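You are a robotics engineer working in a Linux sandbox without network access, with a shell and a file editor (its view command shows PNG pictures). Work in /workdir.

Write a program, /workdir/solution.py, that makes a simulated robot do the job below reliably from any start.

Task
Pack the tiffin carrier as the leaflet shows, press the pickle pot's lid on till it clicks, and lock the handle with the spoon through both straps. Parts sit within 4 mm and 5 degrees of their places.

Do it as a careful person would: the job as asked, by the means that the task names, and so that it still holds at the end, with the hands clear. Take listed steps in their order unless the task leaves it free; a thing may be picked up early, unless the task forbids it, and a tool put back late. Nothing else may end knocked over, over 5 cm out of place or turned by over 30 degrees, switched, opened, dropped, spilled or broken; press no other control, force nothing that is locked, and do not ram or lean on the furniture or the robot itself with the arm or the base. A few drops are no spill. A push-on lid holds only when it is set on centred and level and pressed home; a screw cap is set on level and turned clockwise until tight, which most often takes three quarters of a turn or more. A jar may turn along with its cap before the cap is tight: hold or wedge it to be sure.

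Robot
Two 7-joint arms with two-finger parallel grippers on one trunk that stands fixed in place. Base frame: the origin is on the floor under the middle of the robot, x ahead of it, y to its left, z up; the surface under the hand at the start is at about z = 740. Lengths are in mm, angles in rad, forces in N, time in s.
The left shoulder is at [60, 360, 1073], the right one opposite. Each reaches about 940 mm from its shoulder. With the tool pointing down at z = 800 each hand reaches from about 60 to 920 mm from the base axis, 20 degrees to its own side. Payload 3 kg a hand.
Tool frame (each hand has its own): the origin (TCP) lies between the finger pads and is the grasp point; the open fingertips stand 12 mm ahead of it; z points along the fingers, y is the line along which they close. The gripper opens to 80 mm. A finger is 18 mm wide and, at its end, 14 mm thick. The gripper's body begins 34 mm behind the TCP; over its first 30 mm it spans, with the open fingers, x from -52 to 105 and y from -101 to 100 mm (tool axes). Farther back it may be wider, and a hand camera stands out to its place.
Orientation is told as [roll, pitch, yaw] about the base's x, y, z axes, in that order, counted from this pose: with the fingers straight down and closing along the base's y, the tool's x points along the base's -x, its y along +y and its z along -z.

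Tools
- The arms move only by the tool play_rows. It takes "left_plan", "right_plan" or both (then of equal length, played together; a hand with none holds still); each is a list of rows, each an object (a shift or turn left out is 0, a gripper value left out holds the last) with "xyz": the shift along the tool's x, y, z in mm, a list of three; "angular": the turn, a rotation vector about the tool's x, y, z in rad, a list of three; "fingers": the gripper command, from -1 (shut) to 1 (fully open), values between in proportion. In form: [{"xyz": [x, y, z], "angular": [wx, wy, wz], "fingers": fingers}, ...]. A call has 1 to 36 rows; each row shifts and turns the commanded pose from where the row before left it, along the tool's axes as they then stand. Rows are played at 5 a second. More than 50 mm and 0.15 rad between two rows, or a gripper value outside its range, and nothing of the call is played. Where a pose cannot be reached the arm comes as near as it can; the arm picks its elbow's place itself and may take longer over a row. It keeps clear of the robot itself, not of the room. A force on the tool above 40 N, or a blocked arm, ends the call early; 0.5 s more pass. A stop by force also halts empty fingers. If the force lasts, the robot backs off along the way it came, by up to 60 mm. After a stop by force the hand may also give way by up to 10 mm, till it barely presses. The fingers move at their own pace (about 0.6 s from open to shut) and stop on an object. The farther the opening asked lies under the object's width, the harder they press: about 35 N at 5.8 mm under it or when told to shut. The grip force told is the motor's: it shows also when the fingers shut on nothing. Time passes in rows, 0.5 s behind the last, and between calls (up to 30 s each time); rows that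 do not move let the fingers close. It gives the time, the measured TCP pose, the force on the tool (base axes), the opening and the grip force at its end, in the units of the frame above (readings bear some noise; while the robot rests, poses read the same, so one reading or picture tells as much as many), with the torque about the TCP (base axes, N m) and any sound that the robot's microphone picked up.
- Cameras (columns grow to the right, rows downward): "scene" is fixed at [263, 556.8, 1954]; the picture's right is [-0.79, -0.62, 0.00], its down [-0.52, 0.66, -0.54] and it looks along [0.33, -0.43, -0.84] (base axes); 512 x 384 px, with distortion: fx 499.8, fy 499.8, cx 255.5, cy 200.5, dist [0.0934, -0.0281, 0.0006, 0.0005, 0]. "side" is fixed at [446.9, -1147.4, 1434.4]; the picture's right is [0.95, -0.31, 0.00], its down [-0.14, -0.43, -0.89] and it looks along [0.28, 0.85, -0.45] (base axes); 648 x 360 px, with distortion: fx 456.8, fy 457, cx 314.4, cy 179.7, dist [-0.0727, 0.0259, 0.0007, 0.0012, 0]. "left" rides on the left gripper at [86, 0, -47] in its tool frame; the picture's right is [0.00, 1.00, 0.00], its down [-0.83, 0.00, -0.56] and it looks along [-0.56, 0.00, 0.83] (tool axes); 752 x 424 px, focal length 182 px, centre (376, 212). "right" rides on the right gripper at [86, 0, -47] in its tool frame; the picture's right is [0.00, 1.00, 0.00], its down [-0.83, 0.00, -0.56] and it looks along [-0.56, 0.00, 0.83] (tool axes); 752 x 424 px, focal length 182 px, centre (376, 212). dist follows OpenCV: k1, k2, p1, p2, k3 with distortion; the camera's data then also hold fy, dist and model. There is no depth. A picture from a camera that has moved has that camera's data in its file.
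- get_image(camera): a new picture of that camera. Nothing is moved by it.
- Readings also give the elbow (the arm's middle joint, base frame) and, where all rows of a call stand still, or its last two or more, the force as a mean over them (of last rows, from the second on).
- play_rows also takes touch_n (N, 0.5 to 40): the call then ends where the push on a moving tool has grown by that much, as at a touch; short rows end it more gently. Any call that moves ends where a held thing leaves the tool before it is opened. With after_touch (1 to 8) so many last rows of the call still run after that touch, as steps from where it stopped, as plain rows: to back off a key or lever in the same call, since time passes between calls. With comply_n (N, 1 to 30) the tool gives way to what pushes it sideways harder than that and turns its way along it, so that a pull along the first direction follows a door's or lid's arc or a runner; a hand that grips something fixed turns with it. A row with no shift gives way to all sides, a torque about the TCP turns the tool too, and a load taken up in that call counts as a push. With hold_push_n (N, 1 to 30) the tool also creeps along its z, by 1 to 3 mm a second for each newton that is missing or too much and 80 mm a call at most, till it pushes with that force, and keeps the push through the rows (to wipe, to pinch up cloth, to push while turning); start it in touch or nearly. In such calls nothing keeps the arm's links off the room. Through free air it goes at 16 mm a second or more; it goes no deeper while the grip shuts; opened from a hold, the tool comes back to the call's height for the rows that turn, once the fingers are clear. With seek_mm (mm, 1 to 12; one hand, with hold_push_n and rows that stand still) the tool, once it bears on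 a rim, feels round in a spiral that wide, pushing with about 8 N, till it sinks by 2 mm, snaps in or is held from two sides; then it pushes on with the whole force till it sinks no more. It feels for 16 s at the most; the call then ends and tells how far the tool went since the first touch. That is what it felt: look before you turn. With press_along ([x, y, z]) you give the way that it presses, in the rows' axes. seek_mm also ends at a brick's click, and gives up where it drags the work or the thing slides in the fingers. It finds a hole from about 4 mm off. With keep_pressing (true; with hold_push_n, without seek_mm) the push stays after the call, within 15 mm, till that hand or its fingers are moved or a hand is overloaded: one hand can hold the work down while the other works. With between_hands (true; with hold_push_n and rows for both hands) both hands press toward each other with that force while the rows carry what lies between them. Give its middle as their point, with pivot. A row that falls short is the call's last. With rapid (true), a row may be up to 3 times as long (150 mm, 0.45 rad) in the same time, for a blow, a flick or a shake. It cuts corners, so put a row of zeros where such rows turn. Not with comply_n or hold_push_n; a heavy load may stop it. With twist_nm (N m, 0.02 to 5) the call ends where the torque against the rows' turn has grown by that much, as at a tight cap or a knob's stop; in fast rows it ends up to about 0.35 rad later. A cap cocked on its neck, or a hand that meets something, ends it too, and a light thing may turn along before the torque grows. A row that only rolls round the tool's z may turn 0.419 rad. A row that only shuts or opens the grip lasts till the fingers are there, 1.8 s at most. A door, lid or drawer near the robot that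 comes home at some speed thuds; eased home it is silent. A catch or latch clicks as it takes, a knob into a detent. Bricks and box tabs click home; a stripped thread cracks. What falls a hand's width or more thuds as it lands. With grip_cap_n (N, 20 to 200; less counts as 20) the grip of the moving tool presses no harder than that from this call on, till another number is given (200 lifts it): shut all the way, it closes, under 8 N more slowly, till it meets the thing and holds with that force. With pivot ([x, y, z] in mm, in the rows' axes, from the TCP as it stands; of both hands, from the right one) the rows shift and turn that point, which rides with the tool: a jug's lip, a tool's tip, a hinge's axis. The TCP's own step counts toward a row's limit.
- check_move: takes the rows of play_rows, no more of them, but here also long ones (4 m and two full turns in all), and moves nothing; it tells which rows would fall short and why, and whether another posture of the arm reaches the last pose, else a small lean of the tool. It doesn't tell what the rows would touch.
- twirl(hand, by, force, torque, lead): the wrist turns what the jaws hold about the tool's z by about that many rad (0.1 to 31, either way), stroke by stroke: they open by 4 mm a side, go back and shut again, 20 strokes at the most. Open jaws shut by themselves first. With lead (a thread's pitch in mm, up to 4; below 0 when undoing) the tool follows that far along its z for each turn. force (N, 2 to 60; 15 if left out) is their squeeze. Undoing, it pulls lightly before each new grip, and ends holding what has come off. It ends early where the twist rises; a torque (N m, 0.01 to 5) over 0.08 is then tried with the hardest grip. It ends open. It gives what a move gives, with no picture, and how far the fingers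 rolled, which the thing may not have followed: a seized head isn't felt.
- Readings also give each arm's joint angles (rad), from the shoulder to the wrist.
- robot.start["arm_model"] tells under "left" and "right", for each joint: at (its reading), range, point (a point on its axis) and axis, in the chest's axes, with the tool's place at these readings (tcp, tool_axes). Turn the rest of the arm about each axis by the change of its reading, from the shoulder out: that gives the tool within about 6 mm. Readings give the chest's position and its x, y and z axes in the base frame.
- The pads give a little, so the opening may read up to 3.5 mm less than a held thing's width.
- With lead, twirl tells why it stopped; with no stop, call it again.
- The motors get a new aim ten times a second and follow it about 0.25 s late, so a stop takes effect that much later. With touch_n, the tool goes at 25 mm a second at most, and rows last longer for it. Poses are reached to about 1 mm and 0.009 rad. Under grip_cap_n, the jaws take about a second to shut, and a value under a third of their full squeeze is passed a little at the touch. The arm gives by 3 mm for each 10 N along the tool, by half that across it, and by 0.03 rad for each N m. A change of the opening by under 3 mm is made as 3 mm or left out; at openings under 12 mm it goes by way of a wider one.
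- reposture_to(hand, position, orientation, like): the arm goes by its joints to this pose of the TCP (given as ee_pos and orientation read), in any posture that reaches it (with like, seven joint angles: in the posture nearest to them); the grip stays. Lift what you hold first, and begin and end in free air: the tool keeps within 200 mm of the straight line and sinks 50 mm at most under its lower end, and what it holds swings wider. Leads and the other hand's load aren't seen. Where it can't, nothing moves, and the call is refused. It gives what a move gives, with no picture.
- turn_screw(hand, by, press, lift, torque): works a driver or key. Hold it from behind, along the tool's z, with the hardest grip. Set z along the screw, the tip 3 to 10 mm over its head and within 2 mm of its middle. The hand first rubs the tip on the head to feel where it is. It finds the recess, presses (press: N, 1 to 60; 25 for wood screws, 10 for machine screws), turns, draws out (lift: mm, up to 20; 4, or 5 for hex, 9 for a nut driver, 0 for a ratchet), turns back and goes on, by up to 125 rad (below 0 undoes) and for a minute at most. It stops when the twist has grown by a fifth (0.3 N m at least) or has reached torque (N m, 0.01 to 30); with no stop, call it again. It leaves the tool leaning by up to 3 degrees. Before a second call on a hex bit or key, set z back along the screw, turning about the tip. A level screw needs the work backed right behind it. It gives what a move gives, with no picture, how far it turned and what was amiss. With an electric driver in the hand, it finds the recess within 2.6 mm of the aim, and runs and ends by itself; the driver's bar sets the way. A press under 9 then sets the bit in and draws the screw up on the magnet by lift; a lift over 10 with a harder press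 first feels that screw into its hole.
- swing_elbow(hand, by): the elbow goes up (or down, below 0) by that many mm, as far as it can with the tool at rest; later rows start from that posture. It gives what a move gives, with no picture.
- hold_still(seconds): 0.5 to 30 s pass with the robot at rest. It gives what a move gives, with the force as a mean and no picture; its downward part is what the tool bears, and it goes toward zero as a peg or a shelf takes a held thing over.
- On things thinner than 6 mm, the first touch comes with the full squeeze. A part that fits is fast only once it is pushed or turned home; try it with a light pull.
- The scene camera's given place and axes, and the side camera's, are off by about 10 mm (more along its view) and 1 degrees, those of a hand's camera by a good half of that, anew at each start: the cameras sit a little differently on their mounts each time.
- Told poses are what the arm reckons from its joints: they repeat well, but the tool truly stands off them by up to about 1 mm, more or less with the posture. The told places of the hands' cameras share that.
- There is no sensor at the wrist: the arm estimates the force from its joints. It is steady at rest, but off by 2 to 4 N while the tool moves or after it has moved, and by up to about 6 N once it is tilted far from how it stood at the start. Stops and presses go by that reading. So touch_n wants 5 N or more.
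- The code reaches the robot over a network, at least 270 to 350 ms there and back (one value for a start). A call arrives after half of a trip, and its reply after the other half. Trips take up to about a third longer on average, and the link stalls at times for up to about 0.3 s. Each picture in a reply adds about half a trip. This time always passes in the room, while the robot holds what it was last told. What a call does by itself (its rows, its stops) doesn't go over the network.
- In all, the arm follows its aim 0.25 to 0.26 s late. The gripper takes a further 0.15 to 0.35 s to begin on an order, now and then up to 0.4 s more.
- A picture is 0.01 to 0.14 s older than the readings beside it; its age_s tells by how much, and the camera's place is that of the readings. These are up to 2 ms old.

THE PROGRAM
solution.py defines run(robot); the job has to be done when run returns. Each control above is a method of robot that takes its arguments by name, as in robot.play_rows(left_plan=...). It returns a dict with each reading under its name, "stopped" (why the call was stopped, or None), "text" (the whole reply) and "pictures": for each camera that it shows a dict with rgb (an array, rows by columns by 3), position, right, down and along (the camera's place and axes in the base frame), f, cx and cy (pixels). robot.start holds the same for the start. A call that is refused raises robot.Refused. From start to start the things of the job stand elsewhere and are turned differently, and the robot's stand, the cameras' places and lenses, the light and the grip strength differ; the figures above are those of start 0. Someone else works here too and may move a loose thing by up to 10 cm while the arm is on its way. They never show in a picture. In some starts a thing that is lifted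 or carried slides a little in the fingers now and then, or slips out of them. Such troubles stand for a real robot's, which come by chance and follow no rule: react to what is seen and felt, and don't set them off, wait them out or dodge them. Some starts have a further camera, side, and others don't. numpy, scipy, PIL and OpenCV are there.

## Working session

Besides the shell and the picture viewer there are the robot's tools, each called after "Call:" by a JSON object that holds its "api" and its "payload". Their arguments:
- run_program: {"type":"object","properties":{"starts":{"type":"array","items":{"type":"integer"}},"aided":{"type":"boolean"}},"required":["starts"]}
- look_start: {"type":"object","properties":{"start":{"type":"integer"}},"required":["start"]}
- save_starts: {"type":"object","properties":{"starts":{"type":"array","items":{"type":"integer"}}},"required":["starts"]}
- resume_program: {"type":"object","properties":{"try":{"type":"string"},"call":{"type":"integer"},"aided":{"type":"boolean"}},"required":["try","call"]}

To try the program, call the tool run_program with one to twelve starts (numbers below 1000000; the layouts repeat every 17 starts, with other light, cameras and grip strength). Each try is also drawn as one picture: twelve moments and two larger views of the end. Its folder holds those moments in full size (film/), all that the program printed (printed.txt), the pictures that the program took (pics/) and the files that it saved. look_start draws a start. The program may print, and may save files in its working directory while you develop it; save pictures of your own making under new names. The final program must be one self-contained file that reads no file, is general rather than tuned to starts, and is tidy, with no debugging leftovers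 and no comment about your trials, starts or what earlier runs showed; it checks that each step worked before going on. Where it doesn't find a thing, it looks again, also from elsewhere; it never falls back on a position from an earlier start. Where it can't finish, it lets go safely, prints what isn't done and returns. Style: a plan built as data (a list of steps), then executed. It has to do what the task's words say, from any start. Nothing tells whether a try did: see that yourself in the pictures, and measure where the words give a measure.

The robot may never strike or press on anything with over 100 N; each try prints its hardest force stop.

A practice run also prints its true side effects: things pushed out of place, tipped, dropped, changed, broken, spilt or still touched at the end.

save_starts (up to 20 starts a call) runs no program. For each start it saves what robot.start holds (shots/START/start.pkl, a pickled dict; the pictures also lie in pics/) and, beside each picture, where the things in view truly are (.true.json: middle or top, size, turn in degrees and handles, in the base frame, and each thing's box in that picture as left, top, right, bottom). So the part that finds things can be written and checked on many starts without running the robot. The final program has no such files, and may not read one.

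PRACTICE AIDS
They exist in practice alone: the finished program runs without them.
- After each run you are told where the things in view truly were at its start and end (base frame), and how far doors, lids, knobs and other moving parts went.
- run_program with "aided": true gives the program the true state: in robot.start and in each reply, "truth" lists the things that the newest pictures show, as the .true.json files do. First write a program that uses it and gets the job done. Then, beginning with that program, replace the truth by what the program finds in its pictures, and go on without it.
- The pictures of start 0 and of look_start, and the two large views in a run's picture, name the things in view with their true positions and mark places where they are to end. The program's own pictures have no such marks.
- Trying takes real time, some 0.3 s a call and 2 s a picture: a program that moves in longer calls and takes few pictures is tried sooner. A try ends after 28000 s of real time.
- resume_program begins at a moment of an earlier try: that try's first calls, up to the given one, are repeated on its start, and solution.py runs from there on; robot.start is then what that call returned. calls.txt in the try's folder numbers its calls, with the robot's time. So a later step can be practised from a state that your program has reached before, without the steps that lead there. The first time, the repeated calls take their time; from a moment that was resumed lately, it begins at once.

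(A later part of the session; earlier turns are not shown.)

```bash
cd /workdir && cat src/50_planning.py
```

```text
# ---------------------------------------------------------------- room for the hands

def balls(radius, xs, ys, zs):
    centres = box_corners(xs, ys, zs)
    return np.column_stack([centres, np.full(len(centres), radius)])


HAND = np.vstack([balls(12, (-10, 10), np.linspace(-91, 91, 11), (-46, -70)),
                  balls(16, (-12, 12), np.linspace(-87, 87, 8), (-94,)),
                  balls(10, (-46,), (-8, 8), (-51, -68)),
                  balls(20, (92,), (0,), (-60,)), balls(9, (66,), (0,), (-72,)), balls(9, (46,), (0,), (-81,)),
                  balls(48, (0,), (0,), (-150, -200)), balls(25, (0,), (-68, 68), (-132,))])
# The forearm's balls: how far they lie back from the wrist, how far toward the other arm, and their radius.
FOREARM = np.array([(0, 0, 68), (0, 78, 60), (70, 85, 48), (140, 65, 50), (160, 0, 50), (240, 0, 60)])
NOTHING = np.zeros((0, 4))
MEETING, APART = (600, 0, 1070), 170.0


def finger_balls(*openings):
    return np.vstack([balls(7, (-3, 3), (-opening / 2 - y, opening / 2 + y), (z,))
                      for opening in openings for y, z in ((7.3, 3.5), (11, -8), (19, -22))])


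def placed(shape, tools):
    """Centres and radii of balls given in the tool's frame, for an array of tool poses."""
    centres = np.einsum("nij,kj->nki", tools[:, :3, :3], shape[:, :3]) + tools[:, None, :3, 3]
    return centres, shape[:, 3]


def arm_balls(arm, tools, more=NOTHING):
    """Balls that cover hand, wrist and forearm, and more that ride with the tool."""
    centres, radii = placed(np.vstack([HAND, more]), tools)
    wrist = arm.wrist(tools)
    back = unit(unit(arm.shoulder - wrist) + 0.25 * Z)
    inward = arm.side * unit(np.cross(back, tools[:, :3, 2]))
    forearm = wrist[:, None] + FOREARM[:, :2] @ np.stack([back, inward], 1)
    return np.concatenate([centres, forearm], 1), np.r_[radii, FOREARM[:, 2]]


def clearance(centres, radii, solids, table=-np.inf, ample=60.0):
    """For each pose, the least distance of its balls from the solids and the table."""
    least = np.minimum((centres[..., 2] - radii - table).min(1), ample)
    middles = centres.mean(0)
    spread = norm(centres - middles).max(0) + radii
    for solid in solids:
        near = (solid.distance(middles) - spread < ample) & (centres[..., 2].min(0) - radii < solid.summit + ample)
        if near.any():
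            least = np.minimum(least, (solid.distance(centres[:, near]) - radii[near]).min(1))
    return least


def shortfall(margin, least, ample):
    """No cost with an ample margin, more the smaller it is, and no way under the least."""
    return np.where(margin < least, np.inf, 8 * (np.maximum(ample - margin, 0) / (ample - least)) ** 2)


def within_reach(arm, tool, spare=8.0):
    """The pose, drawn toward the shoulder as far as it must be."""
    for _ in range(2):
        lack = max(spare - arm.spare_reach(tool), 0)
        tool = shifted(tool, lack * unit((arm.shoulder - arm.wrist(tool)) * (1, 1, 0)))
    return tool


def raised(place, height):
    return shifted(place, max(height - place[2, 3], 0) * Z)


def stance_cost(arm, tools, openings, around, under, table, rise=0.0):
    """How awkward each of these tool poses is.

    The fingers may touch the solids under the hand, but not those around it.
    The arm must also reach the pose that lies rise higher.
    """
    higher = tools.copy()
    higher[:, 2, 3] += rise
    turn, turn_left = arm.wrist_turn(tools)
    cost = (shortfall(np.minimum(arm.spare_reach(tools), arm.spare_reach(higher)), 8, 45)
            + shortfall(turn_left, 0.3, 0.7) + 0.1 * turn ** 2)
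    cost[tools[:, 2, 3] < table + FINGERTIP] = np.inf
    able = np.isfinite(cost)
    if able.any():
        room = np.minimum(clearance(*arm_balls(arm, tools[able]), around + under, table, 22),
                          clearance(*placed(finger_balls(*openings), tools[able]), around, ample=22))
        cost[able] += shortfall(room, 4, 22)
    return cost


def meeting(fallen, grip, giver, taker):
    """How a fallen part passes from one hand to the other: the cost, both tool poses and the new hold."""
    part, grip = forms(fallen)[0], inverse(fallen.lying) @ grip
    places = np.vstack([turned_copies(upright(MEETING, rad(taker.side * yaw)) @ pose(axes=rotation(np.pi / 2 * Y)), 36)
                        for yaw in (90, 60, 120)])

    def strain(arm, tools):
        turn, turn_left = arm.wrist_turn(tools)
        axis, far = tools[:, :3, 2], tools @ pose(-APART * Z)
        in_line = np.sum(axis * unit(arm.wrist(tools) - arm.shoulder - 300 * Z), 1)
        upright_far = np.array([pointing_down(tool) for tool in far])
        reach = np.min([arm.spare_reach(poses) for poses in (tools, far, upright_far)], 0)
        return (shortfall(turn_left, 1, 2) + 0.1 * turn ** 2 + shortfall(reach, 30, 120)
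                + shortfall(-in_line, -0.7, -0.2) + 8 * (1 + axis[:, 2]) ** 2)

    def hand(part, tool):
        centres, radii = placed(np.vstack([HAND, finger_balls(part.gape, part.width)]), tool[None])
        return centres[0], radii

    (others, other_radii), giving, options = hand(fallen, grip), strain(giver, places @ grip), []
    for hold in part.holds:
        for taken in turned_copies(np.eye(4), part.turns) @ hold.grip:
            centres, radii = hand(part, taken)
            room = (norm(centres[:, None] - others) - radii[:, None] - other_radii).min()
            if room > 4:
                cost = hold.cost + shortfall(room, 4, 30) + giving + strain(taker, places @ taken)
                options.append((cost.min(), places[cost.argmin()] @ grip, places[cost.argmin()] @ taken, hold))
    return min(options, key=lambda option: option[0], default=(np.inf, None, None, None))


def look_pose(point, distance, yaw, elevation):
    """The tool pose whose camera looks at a point along yaw, from that far and that high."""
    tool = tool_pose((0, 0, 0), yaw, np.pi / 2 - CAMERA_DIP - elevation)
    camera = tool @ NOMINAL_MOUNT
    return shifted(tool, point - distance * camera[:3, 2] - camera[:3, 3])


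# ---------------------------------------------------------------- choosing arms, holds and places

RELAY_COST, FAILURE_COST = 10.0, 5.0
SLIDE = 70.0


@dataclass
class Transfer:
    """How an arm takes a part from one pose to another."""
    part: Part
    arm: Arm
    hold: Hold
    grip: np.ndarray            # the tool's pose in the part's frame, as last measured
    source: np.ndarray
    target: np.ndarray
    cost: float


@dataclass
class Layout:
    """Where things are: the loose parts, those in the frame, and what only stands in the way."""
    table: float
    places: dict = field(default_factory=dict)
    packed: tuple = ()
    fixtures: list = field(default_factory=list)
    worktop: np.ndarray = None
    failed: list = field(default_factory=list)      # arms and holds that have not worked

    def moved(self, part, place):
        others = {other: at for other, at in self.places.items() if other not in forms(part)}
        return replace(self, places={**others, part: place})

    def form_of(self, part):
        """The form in which a part lies, or None if it has not been seen yet."""
        return next((form for form in forms(part) if form in self.places), None)

    def packing(self, part):
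        return replace(self, packed=self.packed + (part,))

    def unpacking(self, part):
        return replace(self, packed=tuple(other for other in self.packed if other is not part))

    def seat(self, part):
        return self.places[FRAME] @ part.seat

    def place(self, part):
        return self.seat(part) if part in self.packed else self.places[part]

    def solids_of(self, parts):
        return [solid.at(self.place(part)) for part in parts for solid in part.solids]

    def solids(self, *but):
        return self.fixtures + self.solids_of(part for part in self.places if part not in but)

    def in_frame(self, part, place):
        return part is not FRAME and norm((place - self.places[FRAME])[:2, 3]) < 20

    def stance(self, arm, part, grip, place):
        """Of a part's poses that look alike, the one in which the arm holds it best, and the cost."""
        places, below, rise, cost = turned_copies(place, part.turns), [], 30, 0
        if self.in_frame(part, place):
            below = [other for other in self.packed if other.turns == ROUND and other is not part]
            rise = max(self.table + STRAP_TOP + 12 - place[2, 3], rise)
            if part is SPOON:
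                places = turned_copies(self.places[FRAME], 2) @ part.seat
                cost = stance_cost(arm, places @ pose(SPOON_TRAVEL * X) @ grip, [part.gape], self.solids(part), [],
                                   self.table)
        under = self.solids_of(below) + [solid.at(place) for solid in part.solids]
        cost += stance_cost(arm, places @ grip, (part.gape, part.width), self.solids(part, *below), under,
                            self.table, rise)
        return places[cost.argmin()], cost.min()

    def hold_cost(self, arm, hold):
        return hold.cost + FAILURE_COST * self.failed.count((arm, hold))

    def pick_up(self, arms, fallen):
        """The best way to take a fallen part up so as to hand it over, or None."""
        best = None
        for hold, (arm, other) in itertools.product(fallen.holds, (arms, arms[::-1])):
            source, cost = self.stance(arm, fallen, hold.grip, self.places[fallen])
            if np.isfinite(cost):
                cost += self.hold_cost(arm, hold) + meeting(fallen, hold.grip, arm, other)[0]
            if cost < (best.cost if best else np.inf):
                best = Transfer(fallen, arm, hold, hold.grip, source, source, cost)
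        return best

    def transfer(self, arms, part, target):
        """The best way to bring a part straight to a target, or None."""
        best = None
        for hold, arm in itertools.product(sorted(part.holds, key=lambda hold: hold.cost), arms):
            limit, cost = best.cost if best else np.inf, self.hold_cost(arm, hold)
            if cost < limit:
                end, more = self.stance(arm, part, hold.grip, target)
                cost += more
            if cost < limit:
                source, more = self.stance(arm, part, hold.grip, self.places[part])
                if cost + more < limit:
                    best = Transfer(part, arm, hold, hold.grip, source, end, cost + more)
        return best

    def depth_on_worktop(self, points):
        return np.array([cv2.pointPolygonTest(self.worktop, (x, y), True) for x, y, _ in points])

    def slide_cost(self, part, stops):
        """What speaks against sliding a part through these poses: things in its path, and little room at the end."""
        shape, others = load_balls(part, np.eye(4)), self.solids(part)
        room = [clearance(*placed(shape, places), others) for places in stops]
        blocked = np.min(room[1:], 0) < np.minimum(room[0], 5) - 1
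        outside = np.maximum(30 - self.depth_on_worktop(stops[-1][:, :3, 3]), 0)
        return np.where(blocked, np.inf, 3 * shortfall(room[-1], 3, 60) + outside / 4)

    def pull(self, arms, part):
        """The best way to slide a part along the table to where it is easier to take, or None."""
        if self.in_frame(part, self.places[part]):
            return None
        starts, others = turned_copies(self.places[part], part.turns), self.solids(part)
        stops = {way: [starts @ pose(step * heading(rad(way))) for step in np.linspace(0, SLIDE, 4)]
                 for way in {way for pull in part.pulls for way in pull.ways}}
        slides = {way: self.slide_cost(part, stops[way]) for way in stops}
        best, limit = None, np.inf
        for pull, arm in itertools.product(part.pulls, arms):
            def strain(places, *more):
                return stance_cost(arm, places @ pull.grip, [80], others + self.solids_of(more), [], self.table)

            at_start = self.hold_cost(arm, pull) + strain(starts, part)
            for way in pull.ways:
                cost = at_start + slides[way]
                for places in stops[way][1:]:
                    if cost.min() < limit:
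                        cost = cost + strain(places) / 3
                if cost.min() < limit:
                    limit, k = cost.min(), cost.argmin()
                    best = Transfer(part, arm, pull, pull.grip, starts[k], stops[way][-1][k], limit)
        return best

    def free_spots(self, part, margin, step):
        """Points of the worktop where the part would stand that far from everything else, and how far."""
        radius = max(norm(solid.underside()[:, :2]).max() for solid in part.solids)
        (x0, y0), (x1, y1) = self.worktop.min(0), self.worktop.max(0)
        spots = box_corners(np.arange(x0, x1, step), np.arange(y0, y1, step), (self.table,))
        spots = spots[self.depth_on_worktop(spots) > radius]
        room = clearance(spots[:, None], np.array([radius]), self.solids(part))
        return spots[room > margin], room[room > margin]

    def relay(self, arms, part):
        """A transfer to a free spot from which the part can then be packed, or None."""
        spots, room = self.free_spots(part, 20, 30)
        here, frame = self.places[part][:3, 3], self.places[FRAME][:3, 3]
        packer = min(arms, key=lambda arm: norm(arm.shoulder - frame))
        taker = min(arms, key=lambda arm: norm(arm.shoulder - here))
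        promise = (sum(np.maximum(norm((spots - arm.shoulder)[:, :2]) - 700, 0) for arm in (packer, taker))
                   + np.maximum(60 - room, 0) + np.maximum(220 - norm(spots - frame), 0) + 0.1 * norm(spots - here))
        best = None
        for spot in spots[np.argsort(promise)[:6]]:
            for yaw in (0,) if part.turns == ROUND else (0, np.pi / 2):
                place = upright(spot, yaw)
                first = self.transfer(arms, part, place)
                second = first and self.moved(part, place).transfer(arms, part, self.seat(part))
                if second and (best is None or first.cost + second.cost + RELAY_COST < best.cost):
                    best = replace(first, cost=first.cost + second.cost + RELAY_COST)
        return best

    def next_transfer(self, arms, part):
        """The next move toward packing a part: to its seat, or to a spot from which that is easier."""
        direct = self.transfer(arms, part, self.seat(part))
        if part is SPOON or (direct and direct.cost < RELAY_COST + 2):
            return direct
        return min(filter(None, (direct, self.relay(arms, part))), key=lambda move: move.cost, default=None)

    def watch_poses(self, arm, frame, along, holder, holder_tools):
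        """Tool poses, low to high, from which an arm sees the spoon's way while the other one holds it."""
        point = carry(frame, (along, 0, SLOT_LOW))
        yaw = yaw_of(frame) + np.pi / 2 * np.sign(np.dot(frame[:3, 1], point - arm.shoulder))
        others, other_radii = arm_balls(holder, holder_tools, finger_balls(SPOON.gape))
        solids = self.solids(SPOON) + [column(20, SLOT_HIGH, (140, 0), (130, 0, 0)).at(frame)]
        poses = []
        for elevation in rad(np.array([10, 27, 45])):
            options = list(itertools.product((165, 200, 240, 290), rad(np.arange(-45, 46, 15))))
            tools = np.array([look_pose(point, distance, yaw + turn, elevation) for distance, turn in options])
            cost = (stance_cost(arm, tools, [80], solids, [], self.table)
                    + [((distance - 150) / 40) ** 2 + 8 * turn ** 2 for distance, turn in options])
            centres, radii = arm_balls(arm, tools, finger_balls(80))
            for best in np.argsort(cost)[:np.isfinite(cost).sum()]:
                apart = norm(centres[best][None, :, None] - others[:, None]) - radii[:, None] - other_radii
                if apart.min() > 35:
                    poses.append(tools[best])
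                    break
        return poses

    def locking_cost(self, arms):
        move = self.transfer(arms, SPOON, self.seat(SPOON))
        if not move:
            return 1000
        watcher = arms[move.arm is arms[0]]
        tools = np.array([move.target @ pose(back * X) @ move.grip for back in (0, SPOON_TRAVEL)])
        poses = self.watch_poses(watcher, move.target @ inverse(SPOON.seat), STRAP_AT, move.arm, tools)
        return 2 * move.cost + (500, 300, 15, 0)[len(poses)]

    def packing_cost(self, arms, limit=np.inf):
        """How awkward it is to pack what is left, with the frame where it stands."""
        layout, total = self, 0.0
        for part in CONTENTS[:-1]:
            if part not in self.packed and total < limit:
                direct = layout.transfer(arms, part, layout.seat(part))
                if direct and direct.cost < RELAY_COST + 4:
                    total += direct.cost
                else:
                    total += min(direct.cost if direct else np.inf, RELAY_COST + 4 + layout.awkwardness(arms, part))
                layout = layout.packing(part)
        return total + layout.locking_cost(arms) if total < limit else total

    def awkwardness(self, arms, part):
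        """The cost of taking a part up and of packing it, each in its own best way."""
        return sum(min(300, *(hold.cost + self.stance(arm, part, hold.grip, place)[1]
                              for hold in part.holds for arm in arms))
                   for place in (self.places[part], self.seat(part)))

    def frame_cost(self, arms, place, limit=np.inf):
        """The packing cost with the frame at a place, given that it may come to stand a little off."""
        if self.moved(FRAME, place).packing_cost(arms, limit) >= limit:
            return np.inf
        offsets = 4 * heading(rad(np.array([45, 135, 225, 315])))
        return np.mean([self.moved(FRAME, shifted(place, offset)).packing_cost(arms) for offset in offsets])

    def frame_move(self, arms):
        """The transfer that brings the frame to where packing is easiest, or None if it may stay."""
        spots, room = self.free_spots(FRAME, 14, 10)
        bowl, across = carry(self.places[SPOON], BOWL_AT * X), self.places[SPOON][:3, 1]
        beside_bowl = spots - bowl - np.clip((spots - bowl) @ across, -90, 90)[:, None] * across
        far = np.sort([norm((spots - arm.shoulder)[:, :2]) for arm in arms], 0)
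        promise = (np.maximum(far[0] - 720, 0) + 0.5 * np.clip(far[1] - 740, 0, 120) + np.maximum(45 - room, 0)
                   + 3 * np.maximum(112 - norm(beside_bowl[:, :2]), 0)
                   + 0.05 * norm(spots - self.places[FRAME][:3, 3]))
        best, limit = None, self.frame_cost(arms, self.places[FRAME]) - RELAY_COST / 2
        for _ in range(min(20, len(spots))):
            spot = spots[promise.argmin()]
            promise = promise + 1000 * (norm(spots - spot) < 28)
            for yaw in rad(np.array([90, 70, 110])):
                move = self.transfer(arms, FRAME, upright(spot, yaw))
                if move:
                    cost = move.cost + self.frame_cost(arms, move.target, limit - move.cost)
                    if cost < limit:
                        best, limit = move, cost
        return best
```

```bash
cd /workdir && sed -n 1,320p src/60_packer.py
```

```text
# ---------------------------------------------------------------- the work

TABLE = 740.0
WORK_AREA = (450, -750), (1150, 750)
OVERHEAD = 250.0
# x, y, z, yaw and lean of the left tool for the first views; the right one mirrors them.
SURVEY = [(600, 200, 1080, 0, 0), (700, 250, 1020, -60, 0), (650, 100, 1030, 0, -20),
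          (640, 230, 1020, 60, 0), (560, 300, 1020, 0, 20), (690, 200, 1030, -90, -20)]
ATTEMPTS = 10


def seated(part, seat, place):
    off = inverse(seat) @ place
    turned = part.turns != ROUND and abs(yaw_of(off)) > rad(5)
    return norm(off[:2, 3]) < 3.5 and abs(off[2, 3]) < 3.5 and tilt_of(off) < rad(3.5) and not turned


class Packer:
    """The robot at work: what it knows of the table, what it holds and what it can do."""

    def __init__(self, robot):
        self.arms = [Arm(robot, "left"), Arm(robot, "right")]
        self.layout = Layout(TABLE)
        self.load = None        # the transfer under way
        self.locking = None     # the transfer that brings the spoon to the straps
        self.astray = []        # parts that are not where the layout has them
        self.setbacks = 0       # how often the step under way has failed

    # Moving.

    def go(self, arm, target):
        """Move an arm through the room."""
        if self.load:
            part, held = self.load.part, inverse(self.load.grip)
            poses = way(arm, target, self.layout, [part], load_balls(part, held) if arm is self.load.arm else NOTHING)
        else:
            poses = way(arm, target, self.layout)
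        self.expect_free(arm.play(poses))

    @staticmethod
    def expect_free(stopped):
        if stopped:
            raise Trouble(f"a move ended early ({stopped})")

    def park(self, arm):
        if gap(arm.aim, arm.home)[0] > 20:
            self.go(arm, arm.home)
            if arm.wound:
                arm.unwind()

    def other(self, arm):
        return self.arms[arm is self.arms[0]]

    def rise(self, arm, height, spare=6.0):
        """Up, till the TCP is this high over the table, and back only as far as the arm's reach demands."""
        target = within_reach(arm, raised(arm.aim, self.layout.table + height), spare)
        self.expect_free(arm.move(target, pace=STEADY))

    # Finding things.

    def calibrate(self, arm):
        """Views of the table, from which the arm also learns how its camera sits."""
        self.park(self.other(arm))
        views, readings = [], []
        for aside, needed in ((0, 0.4), (50, 0.25)):
            for x, y, z, yaw, lean in SURVEY:
                self.go(arm, tool_pose((x - aside, arm.side * (y + aside), z), arm.side * rad(yaw), rad(lean)))
                views.append(arm.look())
                readings.append(arm.tool)
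            shift = pose(told_shift(views, readings))
            for view in views:
                view.tool = view.tool @ inverse(shift)
            arm.told_mount, arm.aim = shift @ arm.told_mount, views[-1].tool
            mount = calibrate_mount(views, needed)
            if mount is not None:
                arm.mount = mount
                return views
        raise Trouble(f"the views of the {arm.name} camera disagree")

    def views_of(self, x, y):
        """Views of a point of the table from three sides."""
        point = np.array([x, y, self.layout.table])
        arm = min(self.arms, key=lambda arm: norm(arm.shoulder - point))
        self.park(self.other(arm))
        arm.play([arm.aim], 80)
        away, views = point - arm.shoulder, []
        for turn, elevation in ((0, 70), (-50, 55), (50, 55)):
            tool = look_pose(point, 330, np.arctan2(away[1], away[0]) + rad(turn), rad(elevation))
            self.go(arm, within_reach(arm, raised(tool, self.layout.table + OVERHEAD), 20))
            views.append(arm.look())
        return views

    def outline(self, part):
        return carrier_outline(self.layout.packed) if part is FRAME else part.outline

    def spot(self, part, chart, fallen=False):
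        """Whether the chart shows the part, upright or perhaps fallen over.  If so, its place is noted."""
        ways = [(form, self.layout.table + height) for form in forms(part) for height in form.heights]
        found = []
        for form, height in ways if fallen else ways[:1]:
            fit = detect(form, self.outline(form), chart, height)
            if fit:
                found.append((fit.share, form, upright((*fit.place[:2, 3], height), yaw_of(fit.place))))
        if found:
            _, form, place = max(found, key=lambda find: find[0])
            if fallen:
                place = as_it_lies(form, self.outline(form), nearest_views(chart.views, place[:3, 3]), place)
            self.layout = self.layout.moved(form, place)
        return bool(found)

    def search(self, part):
        """Look for a part round where it was last, then from other places all over the table."""
        if self.layout.form_of(part):
            last = self.layout.places[self.layout.form_of(part)][:2, 3]
            views = self.views_of(*last)
            if self.spot(part, Chart(views, last - 230, last + 230), True) or self.spot_in_frame(part, views):
                return
        for x in (720, 860):
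            views = [view for y in (450, 150, -150, -450) for view in self.views_of(x, y)]
            if self.spot(part, Chart(views, *WORK_AREA), True):
                return
        raise Trouble(f"the {part.name} is not to be seen")

    def spot_in_frame(self, part, views):
        """Whether the views show the part at its seat, or nearly.  If so, that is noted."""
        if part is FRAME:
            return False
        seat = self.layout.seat(part)
        fit = self.locate(part, views, seat)
        if fit.share < 0.62 or (part is LID and not shows_knob(views, fit.place)):
            return False
        self.layout = self.layout.packing(part) if seated(part, seat, fit.place) else self.layout.moved(part, fit.place)
        return True

    def locate(self, part, views, guess):
        """The fit of a part that may lie askew, leaving out what the straps hide."""
        if self.layout.in_frame(part, guess):
            straps = [carry(self.layout.places[FRAME], cloud) for cloud in FRAME.body()[1:]]
            views = [view.past([carry(inverse(view.tool), strap) for strap in straps]) for view in views]
        return fit_pose(part.outline, views, guess, (3, 3, 4, 0.08, 0.08, 0 if part.turns == ROUND else 0.08))

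    def lost(self, part, why):
        if forms(part)[0] not in self.astray:
            self.astray.append(forms(part)[0])
        return Trouble(f"the {part.name} {why}")

    # Taking and carrying.

    def close_in(self, move, opening):
        """Bring the open fingers round a part, looking again at each height.  Returns where the part is."""
        arm, part, place, views = move.arm, move.part, move.source, []
        askew = self.layout.in_frame(part, place) or tilt_of(place) > rad(1) or self.setbacks > 1
        play = (6, 6, 2, *[0.04 * askew] * 2, 0 if part.turns == ROUND else 0.08)
        self.park(self.other(arm))
        if arm.wound:
            self.park(arm)
        arm.play([arm.aim], opening)
        for height in (110, 45, 0):
            tool = shifted(place @ move.grip, height * Z)
            if not views:
                self.go(arm, within_reach(arm, tool))
            elif arm.move(tool, pace=STEADY if height else SLOW, **{} if height else {"touch_n": 8}):
                if gap(arm.tool, tool)[0] > 4:
                    self.layout.failed.append((arm, move.hold))
                    raise self.lost(part, "could not be reached")
            views.append(arm.look())
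            fit = fit_pose(part.outline, views, place, play)
            if displacement(part, fit.place, place) > 12 or not confirms(views[-1], part.outline, fit.place):
                if self.setbacks > 1:
                    self.layout.failed.append((arm, move.hold))
                raise self.lost(part, "is not where it was")
            place = pose((*fit.place[:2, 3], place[2, 3]), fit.place[:3, :3])
            if part in forms(POT_LID) and pot_lid_by_shade(views, fit.place) is not part:
                self.layout = self.layout.moved(pot_lid_by_shade(views, fit.place), place)
                raise Trouble("the pot lid lies the other way up")
        self.layout = self.layout.moved(part, place)
        return place

    def slide(self, part):
        """Slide a part that no hand can grip to where one can."""
        move = self.layout.pull(self.arms, part)
        if not move:
            raise Trouble(f"no arm can bring the {part.name} to its place")
        arm, place = move.arm, self.close_in(move, 80)
        way = unit((move.target - move.source)[:3, 3] * (1, 1, 0))
        arm.move(shifted(arm.aim, -move.hold.sink * Z), pace=CREEP, touch_n=6.5)
        arm.move(shifted(arm.aim, (SLIDE + 5) * way), pace=Pace(3, 0.01), touch_n=15)
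        arm.move(shifted(arm.aim, 8 * Z - 5 * way), pace=SLOW)
        self.layout = self.layout.moved(part, shifted(place, SLIDE * way))
        self.rise(arm, 120)
        self.search(forms(part)[0])

    def take(self, move):
        """Grip a part and lift it a little."""
        arm, part = move.arm, move.part
        place = self.close_in(move, part.gape)
        arm.shut_on(part)
        self.load = replace(move, source=place)
        self.expect_held()
        self.expect_free(arm.move(shifted(arm.aim, 14 * Z), pace=SLOW))
        self.measure_grip()
        if displacement(part, inverse(self.load.grip), inverse(move.grip)) > 6 + self.setbacks / 2:
            raise Trouble(f"the {part.name} has slid in the fingers")

    def expect_held(self):
        if not self.load.arm.grips(self.load.part.width):
            raise Trouble(f"the {self.load.part.name} is not in the fingers")

    def measure_grip(self, noise=0.0):
        """Look how the load lies in the fingers.

        Returns the view and whether the load has moved by more than the noise; only then is its grip changed.
        """
        load = self.load
        self.expect_held()
        view, held, slid = load.arm.look(), inverse(load.grip), False
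        if load.part is not SPOON:
            fit = held_pose(load.part, view, held)
            if fit.share < 0.3:
                raise Trouble(f"the {load.part.name} hangs askew in the fingers")
            slid = displacement(load.part, fit.place, held) > noise
            if slid:
                held, load.grip = fit.place, inverse(fit.place)
        return view.past([carry(held, cloud) for cloud in load.part.body()]), slid

    def bring(self, place, pace=SLOW):
        """Move the load straight to a pose.  Returns whether it met something on the way."""
        stopped = self.load.arm.move(place @ self.load.grip, pace=pace, touch_n=6.5)
        self.expect_held()
        return bool(stopped)

    def let_go(self, target):
        """Lower the load till it stands, open the fingers and withdraw them.  Returns where it is seen to be."""
        arm, part = self.load.arm, self.load.part
        self.bring(shifted(target, -7 * Z), CREEP)
        down, self.load = arm.aim, None
        self.layout = self.layout.moved(part, target)
        for attempt in range(3):
            if attempt:     # it may cling to a finger
                arm.move(down, pace=SLOW, touch_n=6.5)
                arm.shut_on(part)
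            arm.set_opening(part.gape)
            self.expect_free(arm.move(shifted(down, 14 * Z), pace=SLOW))
            views = [arm.look()]
            fit = self.locate(part, views, target)
            if fit.share > 0.4 and fit.place[2, 3] < target[2, 3] + 8:
                break
        height = down[2, 3] - self.layout.table
        for rise in (40, max(75, OVERHEAD - height) if self.layout.in_frame(part, target) else 75):
            self.rise(arm, height + rise)
            views.append(arm.look())
        fit = self.locate(part, views, target)
        if fit.share < 0.45:
            raise self.lost(part, "is not where it was set down")
        return fit.place

    def set_on_table(self, target):
        arm, part = self.load.arm, self.load.part
        self.go(arm, shifted(target, 14 * Z) @ self.load.grip)
        with contextlib.suppress(Trouble):
            self.measure_grip()
        self.bring(shifted(target, 7 * Z))
        place = self.let_go(target)
        self.layout = self.layout.moved(part, upright((*place[:2, 3], target[2, 3]), yaw_of(place)))

    # Turning a fallen part over.

    def hand_over(self):
        """Pass the load through the air to the other hand, which takes it the right way up."""
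        giver, part = self.load.arm, forms(self.load.part)[0]
        taker = self.other(giver)
        cost, giving, taking, hold = meeting(self.load.part, self.load.grip, giver, taker)
        if not np.isfinite(cost):
            raise Trouble(f"the {taker.name} hand cannot get at the {part.name}")
        tools = {giver: giving, taker: taking}
        taker.play([taker.aim], part.gape)
        for arm, tool in tools.items():
            self.go(arm, pointing_down(drawn_back(tool, APART)))
        try:
            for arm, tool in tools.items():
                self.expect_free(arm.move(drawn_back(tool, APART), drawn_back(tool, 30), pace=STEADY))
                self.expect_free(arm.move(tool, pace=SLOW, touch_n=10))
            taker.shut_on(part)
            if not taker.grips(part.width):
                raise Trouble(f"the {taker.name} hand has missed the {part.name}")
            self.layout = self.layout.moved(part, self.load.source)
            self.load = replace(self.load, part=part, arm=taker, hold=hold, grip=hold.grip, source=None)
        finally:
            self.part_hands(tools)

    def part_hands(self, tools):
        """Open the empty hand, draw both hands back from the poses in which they meet and point them down."""
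        arms = [self.other(self.load.arm), self.load.arm]
        arms[0].set_opening(max(arms[0].opening + 14, 26))
        for distance, arm in itertools.product((50, APART), arms):
            way_out = distance - gap(arm.aim, tools[arm])[0]
            if way_out > 5:
                self.expect_free(arm.move(drawn_back(arm.aim, way_out), pace=STEADY))
        for arm in arms:
            self.expect_free(arm.move(pointing_down(arm.aim), pace=STEADY))
        self.park(arms[0])

    def plan_for(self, part):
        """The next transfer of a part.  First it is stood up if it has fallen, and slid if it is out of reach."""
        for _ in range(5):
            form = self.layout.form_of(part)
            move = (self.layout.next_transfer if form is part else self.layout.pick_up)(self.arms, form)
            if not move:
                self.slide(form)
            elif form is part:
                return move
            else:
                self.take(move)
                self.hand_over()
                self.measure_grip()
                self.put_back()
        raise Trouble(f"no arm can get at the {part.name}")

    # Setting parts in.
```

```bash
cd /workdir && sed -n 320,620p src/60_packer.py
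```

```text
    def gauge(self, views, target):
        """The load's seat as these views show it, from the frame or from the part that takes it."""
        layout, part = self.layout, self.load.part
        base = {POT: SALAD, POT_LID: POT}.get(part, FRAME)
        guess = shifted(layout.place(base), (target - layout.seat(part))[:3, 3])
        fit = fit_pose(self.outline(base), views, guess, (4, 4, 2, 0, 0, 0.04 * (base is FRAME)))
        if fit.share < 0.4 or norm((fit.place - guess)[:3, 3]) > 10:
            raise self.lost(FRAME, "is not where it was")
        seen = upright((*fit.place[:2, 3], guess[2, 3]), yaw_of(fit.place))
        if base is FRAME:
            self.layout = layout.moved(FRAME, seen)
        return seen @ inverse(guess) @ target

    def line_up(self, target, clear):
        """Look into the frame from beside and from above, and hold the load over its seat.  Returns the seat."""
        arm = self.load.arm
        over = shifted(target, (clear + 6) * Z) @ self.load.grip
        off_axis = inverse(self.load.grip)[1, 3]
        side = np.sign(off_axis if abs(off_axis) > 20 else np.dot(over[:3, 1], (arm.aim - over)[:3, 3]) or 1)
        self.go(arm, within_reach(arm, over @ pose(70 * side * Y)))
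        views = [self.measure_grip()[0]]
        for height in (clear + 6, clear):
            target = self.gauge(views, target)
            self.expect_free(arm.move(shifted(target, height * Z) @ self.load.grip, pace=STEADY))
            views.append(self.measure_grip(2.5)[0])
        return self.gauge(views, target)

    def lower(self, target, clear):
        """Let the load down between the straps, stage by stage.  Returns whether it has at most brushed them."""
        for height in [clear - depth for depth in (12, 28, 46, 66, 116) if clear - depth > 15] + [9]:
            for last_try in (False, True):
                touched = self.bring(shifted(target, height * Z))
                if self.measure_grip(3.5)[1] or (touched and last_try):
                    return False
                if not touched:
                    break
        return True

    def set_in(self, target):
        """Bring the load over the frame, line it up and lower it into its seat."""
        arm, part = self.load.arm, self.load.part
        clear = self.layout.table + STRAP_TOP + 6 - target[2, 3]
        for _ in range(3):
            target = self.line_up(target, clear)
            height = arm.aim[2, 3] - self.layout.table
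            if self.lower(target, clear):
                place = self.let_go(target)
                if not seated(part, target, place):
                    self.layout = self.layout.moved(part, place)
                    raise Trouble(f"the {part.name} is not seated")
                self.layout = self.layout.packing(part)
                return
            self.rise(arm, height + 6)
        raise Trouble(f"the {part.name} does not go in")

    # Threading the spoon.

    def watch(self, watcher, poses, frame):
        """Measure straps and spoon.  Returns the frame's pose and the watcher's last view."""
        views = []
        if gap(watcher.aim, poses[-1])[0] < gap(watcher.aim, poses[0])[0]:
            poses = poses[::-1]
        for tool in poses:
            self.go(watcher, tool)
            views.append(watcher.look())
        head = fit_along(head_outline, views, frame, (4, 4, 3, 0, 0, 0.04))
        if head.share < 0.35:
            raise self.lost(FRAME, "is not where it was")
        straps = fit_pose(straps_outline, views, head.place, (2, 2, 0, 0, 0, 0.02), (2, 1.5, 1.5))
        behind = self.measure_grip()[0]
        spoon = held_spoon(views, behind, straps.place, self.load)
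        if spoon.share < 0.4:
            raise Trouble("the spoon hangs askew in the fingers")
        self.load.grip = inverse(spoon.place) @ behind.tool
        return straps.place, views[-1]

    def thread(self, watcher, frame, view):
        """Push the spoon through both slots, as long as the carrier stands still.  Returns whether it is through."""
        holder = self.load.arm

        def carrier(view):
            return (inverse(frame) @ fit_along(head_outline, [view], frame, (4, 0, 0, 0, 0, 0)).place)[0, 3]

        def slide_to(tip):
            """Returns whether the hand has met something, and how far the carrier has come toward it."""
            stopped = holder.move(spoon_pose(frame, tip) @ self.load.grip, pace=Pace(3, 0.01), touch_n=6.5)
            self.expect_held()
            holder.look()
            return stopped, carrier(watcher.look()) - at_rest

        at_rest = carrier(view)
        for tip in (65, 56, 46, 20, -20, -55, -64, -74, -88):
            stopped, moved = slide_to(tip)
            if stopped or abs(moved) > 2:
                break
        else:
            return True
        depth = gap(holder.aim, spoon_pose(frame, 80) @ self.load.grip)[0]
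        for tip in np.arange(80, 80 - depth, -18)[::-1]:
            if slide_to(tip)[1] > 8:
                holder.set_opening(SPOON.gape)
                raise self.lost(FRAME, "sticks to the spoon")
        return False

    # The steps of the plan.

    def survey(self):
        views = [view for arm in self.arms for view in self.calibrate(arm)]
        chart = Chart(views, *WORK_AREA)
        self.spot(LEAFLET, chart)
        for part in [FRAME] + CONTENTS:
            if not self.spot(part, chart):
                self.search(part)
        self.layout.fixtures = [SPOON_REST.at(self.layout.places[SPOON])]
        footprints = np.vstack([solid.underside() for solid in self.layout.solids(LEAFLET)])
        self.layout.worktop = cv2.convexHull(footprints[:, :2].astype(np.float32))[:, 0]

    def place_frame(self):
        move = self.layout.frame_move(self.arms)
        if move:
            self.take(move)
            self.set_on_table(move.target)

    def pack(self, part):
        for _ in range(4):
            if part in self.layout.packed:
                return
            move = self.plan_for(part)
            self.take(move)
            (self.set_in if self.layout.in_frame(part, move.target) else self.set_on_table)(move.target)
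        if part not in self.layout.packed:
            raise Trouble(f"the {part.name} has not come to its place")

    def press(self, part):
        """Press with both fingertips, harder and harder, till the lid clicks.  They also keep the pot centred."""
        self.pack(part)
        if self.clicked():
            return
        options = []
        for arm, hold in itertools.product(self.arms, part.holds):
            grip = pose((0, 0, part.solids[0].top + FINGERTIP), hold.grip[:3, :3])
            place, cost = self.layout.stance(arm, part, grip, self.layout.seat(part))
            options.append((cost + 3 * hold.cost + gap(arm.aim, place @ grip)[0] / 100, arm, grip, place))
        _, arm, grip, place = min(options, key=lambda option: option[0])
        self.park(self.other(arm))
        views = []
        for height in (70, 25):
            self.go(arm, shifted(place @ grip, height * Z))
            arm.set_opening(14)
            views.append(arm.look())
            fit = fit_pose(part.outline, views, place, (4, 4, 2, 0, 0, 0))
            if not confirms(views[-1], part.outline, fit.place):
                raise self.lost(FRAME, "is not where it was")
        tool = pose((*fit.place[:2, 3], place[2, 3]), place[:3, :3]) @ grip
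        middle = fit_pose(self.outline(FRAME), views, self.layout.places[FRAME], (4, 4, 2, 0, 0, 0.04)).place
        arm.move(shifted(tool, 7 * Z), pace=SLOW, touch_n=6.5)
        arm.move(shifted(tool, -6 * Z), pace=CREEP, touch_n=6.5)
        goal = shifted(arm.look().tool, (middle - fit.place)[:3, 3])
        for force in (10, 15, 20, 25, 30, 30):
            if not self.clicked():
                centred = shifted(arm.aim, np.clip((goal - arm.aim)[:3, 3], -1.5, 1.5) * (1, 1, 0))
                arm.play([centred] * 6, hold_push_n=force, press_along=(-Z @ tool[:3, :3]).tolist())
                arm.look()
        arm.move(shifted(arm.aim, 25 * Z), pace=STEADY)
        arm.look()
        self.rise(arm, tool[2, 3] - self.layout.table + 45)
        if not self.clicked():
            self.layout = self.layout.moved(part, fit.place).unpacking(part)
            raise Trouble(f"the {part.name} does not click")

    def clicked(self):
        return any(sound in arm.sounds for arm in self.arms for sound in ("snap", "click"))

    def lock(self, part):
        """One hand threads the spoon through the straps while the other one's camera watches."""
        if part in self.layout.packed:
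            return
        move = self.plan_for(part)
        self.locking, holder, watcher = move, move.arm, self.other(move.arm)
        frame = move.target @ inverse(part.seat)
        self.layout = self.layout.moved(FRAME, frame)
        self.take(move)
        self.go(holder, within_reach(holder, spoon_pose(frame, 110) @ self.load.grip))
        frame = self.gauge([self.measure_grip()[0]], move.target) @ inverse(part.seat)
        self.bring(spoon_pose(frame, 80))
        tools = np.array([spoon_pose(frame, tip) @ self.load.grip for tip in (80, -88)])
        poses = self.layout.watch_poses(watcher, frame, STRAP_AT, holder, tools)
        if len(poses) < 2:
            self.layout.failed.append((holder, move.hold))
            raise Trouble("the other hand has no room to watch the spoon")
        watcher.play([watcher.aim], 80)
        for allowed in (1.5, 1.5, 2, 2.5, 3, 3.5):
            frame, view = self.watch(watcher, poses, frame)
            if displacement(part, holder.aim @ inverse(self.load.grip), spoon_pose(frame, 80)) > allowed:
                self.bring(spoon_pose(frame, 80))
            elif self.thread(watcher, frame, view):
                break
        else:
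            raise Trouble("the spoon does not go through the straps")
        self.park(watcher)
        self.layout, self.load = self.layout.packing(part), None
        holder.set_opening(part.gape)
        self.rise(holder, OVERHEAD)

    def settle(self, part):
        """Look at the threaded spoon from above.  If it is off its place, take it again and slide it there."""
        self.lock(part)
        arm, grip = self.locking.arm, self.locking.hold.grip
        for allowed in (1.5, 2, 2.5, 3):
            views = []
            for ahead in (45, 0):
                tool = raised(self.layout.seat(part) @ pose(-ahead * X) @ grip, self.layout.table + OVERHEAD)
                self.go(arm, within_reach(arm, tool))
                views.append(arm.look())
            seat = fit_along(head_outline, views, self.layout.places[FRAME], (4, 4, 3, 0, 0, 0.04)).place @ part.seat
            fit = fit_along(bowl_outline, views, seat, (4, 2, 0.5, 0, 0, 0))
            if fit.share < 0.45:
                self.layout = self.layout.unpacking(part)
                raise self.lost(part, "is not in the straps")
            beyond = (inverse(seat) @ fit.place)[0, 3]
            if abs(beyond) < allowed:
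                return
            self.expect_free(arm.move(fit.place @ grip, pace=SLOW, touch_n=8))
            arm.shut_on(part)
            arm.move(fit.place @ pose(-beyond * X) @ grip, pace=CREEP)
            arm.set_opening(part.gape)
            self.rise(arm, OVERHEAD)
        raise Trouble("the spoon does not stay in its place")

    def withdraw(self):
        for arm in self.arms:
            self.park(arm)

    # After a trouble.

    def put_back(self):
        """Set the load down where it came from, or on the nearest free spot."""
        load = self.load
        places = [] if load.source is None or self.layout.in_frame(load.part, load.source) else [load.source]
        spots = self.layout.free_spots(load.part, 20, 30)[0]
        places += [upright(spot) for spot in spots[np.argsort(norm(spots - load.arm.aim[:3, 3]))]]
        for place in places:
            place, cost = self.layout.stance(load.arm, load.part, load.grip, place)
            if np.isfinite(cost):
                return self.set_on_table(place)
        raise Trouble(f"there is no room for the {load.part.name}")

    def recover(self):
        """Empty the hands, lift them clear and look for what has gone astray."""
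        if self.load:
            arm, part = self.load.arm, self.load.part
            arm.play([arm.aim])
            if arm.grips(part.width):
                self.park(self.other(arm))
                self.put_back()
            else:
                below = arm.aim @ inverse(self.load.grip)
                self.layout = self.layout.moved(part, upright((*below[:2, 3], self.layout.table), yaw_of(below)))
                self.load = None
                self.astray.append(forms(part)[0])
                arm.set_opening(part.gape)
        for arm in self.arms:
            self.rise(arm, OVERHEAD, 25)
        while self.astray:
            self.search(self.astray[0])
            if self.astray.pop(0) is FRAME and not self.layout.packed:
                self.place_frame()

    def carry_out(self, step):
        """Try a step till it has worked.  Returns whether it has."""
        self.setbacks = 0
        while self.setbacks < ATTEMPTS:
            try:
                if self.setbacks:
                    self.recover()
                step.action(self, *step.parts)
                return True
            except Trouble as trouble:
                print(f"Trying to {step.words}: {trouble}.")
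                self.setbacks += 1
        return False

    def give_up(self):
        """Let go of any load as safely as may be and take the hands away."""
        self.astray = []
        for action in (self.recover, self.withdraw):
            try:
                action()
            except Trouble as trouble:
                print(f"While leaving the work: {trouble}.")
```

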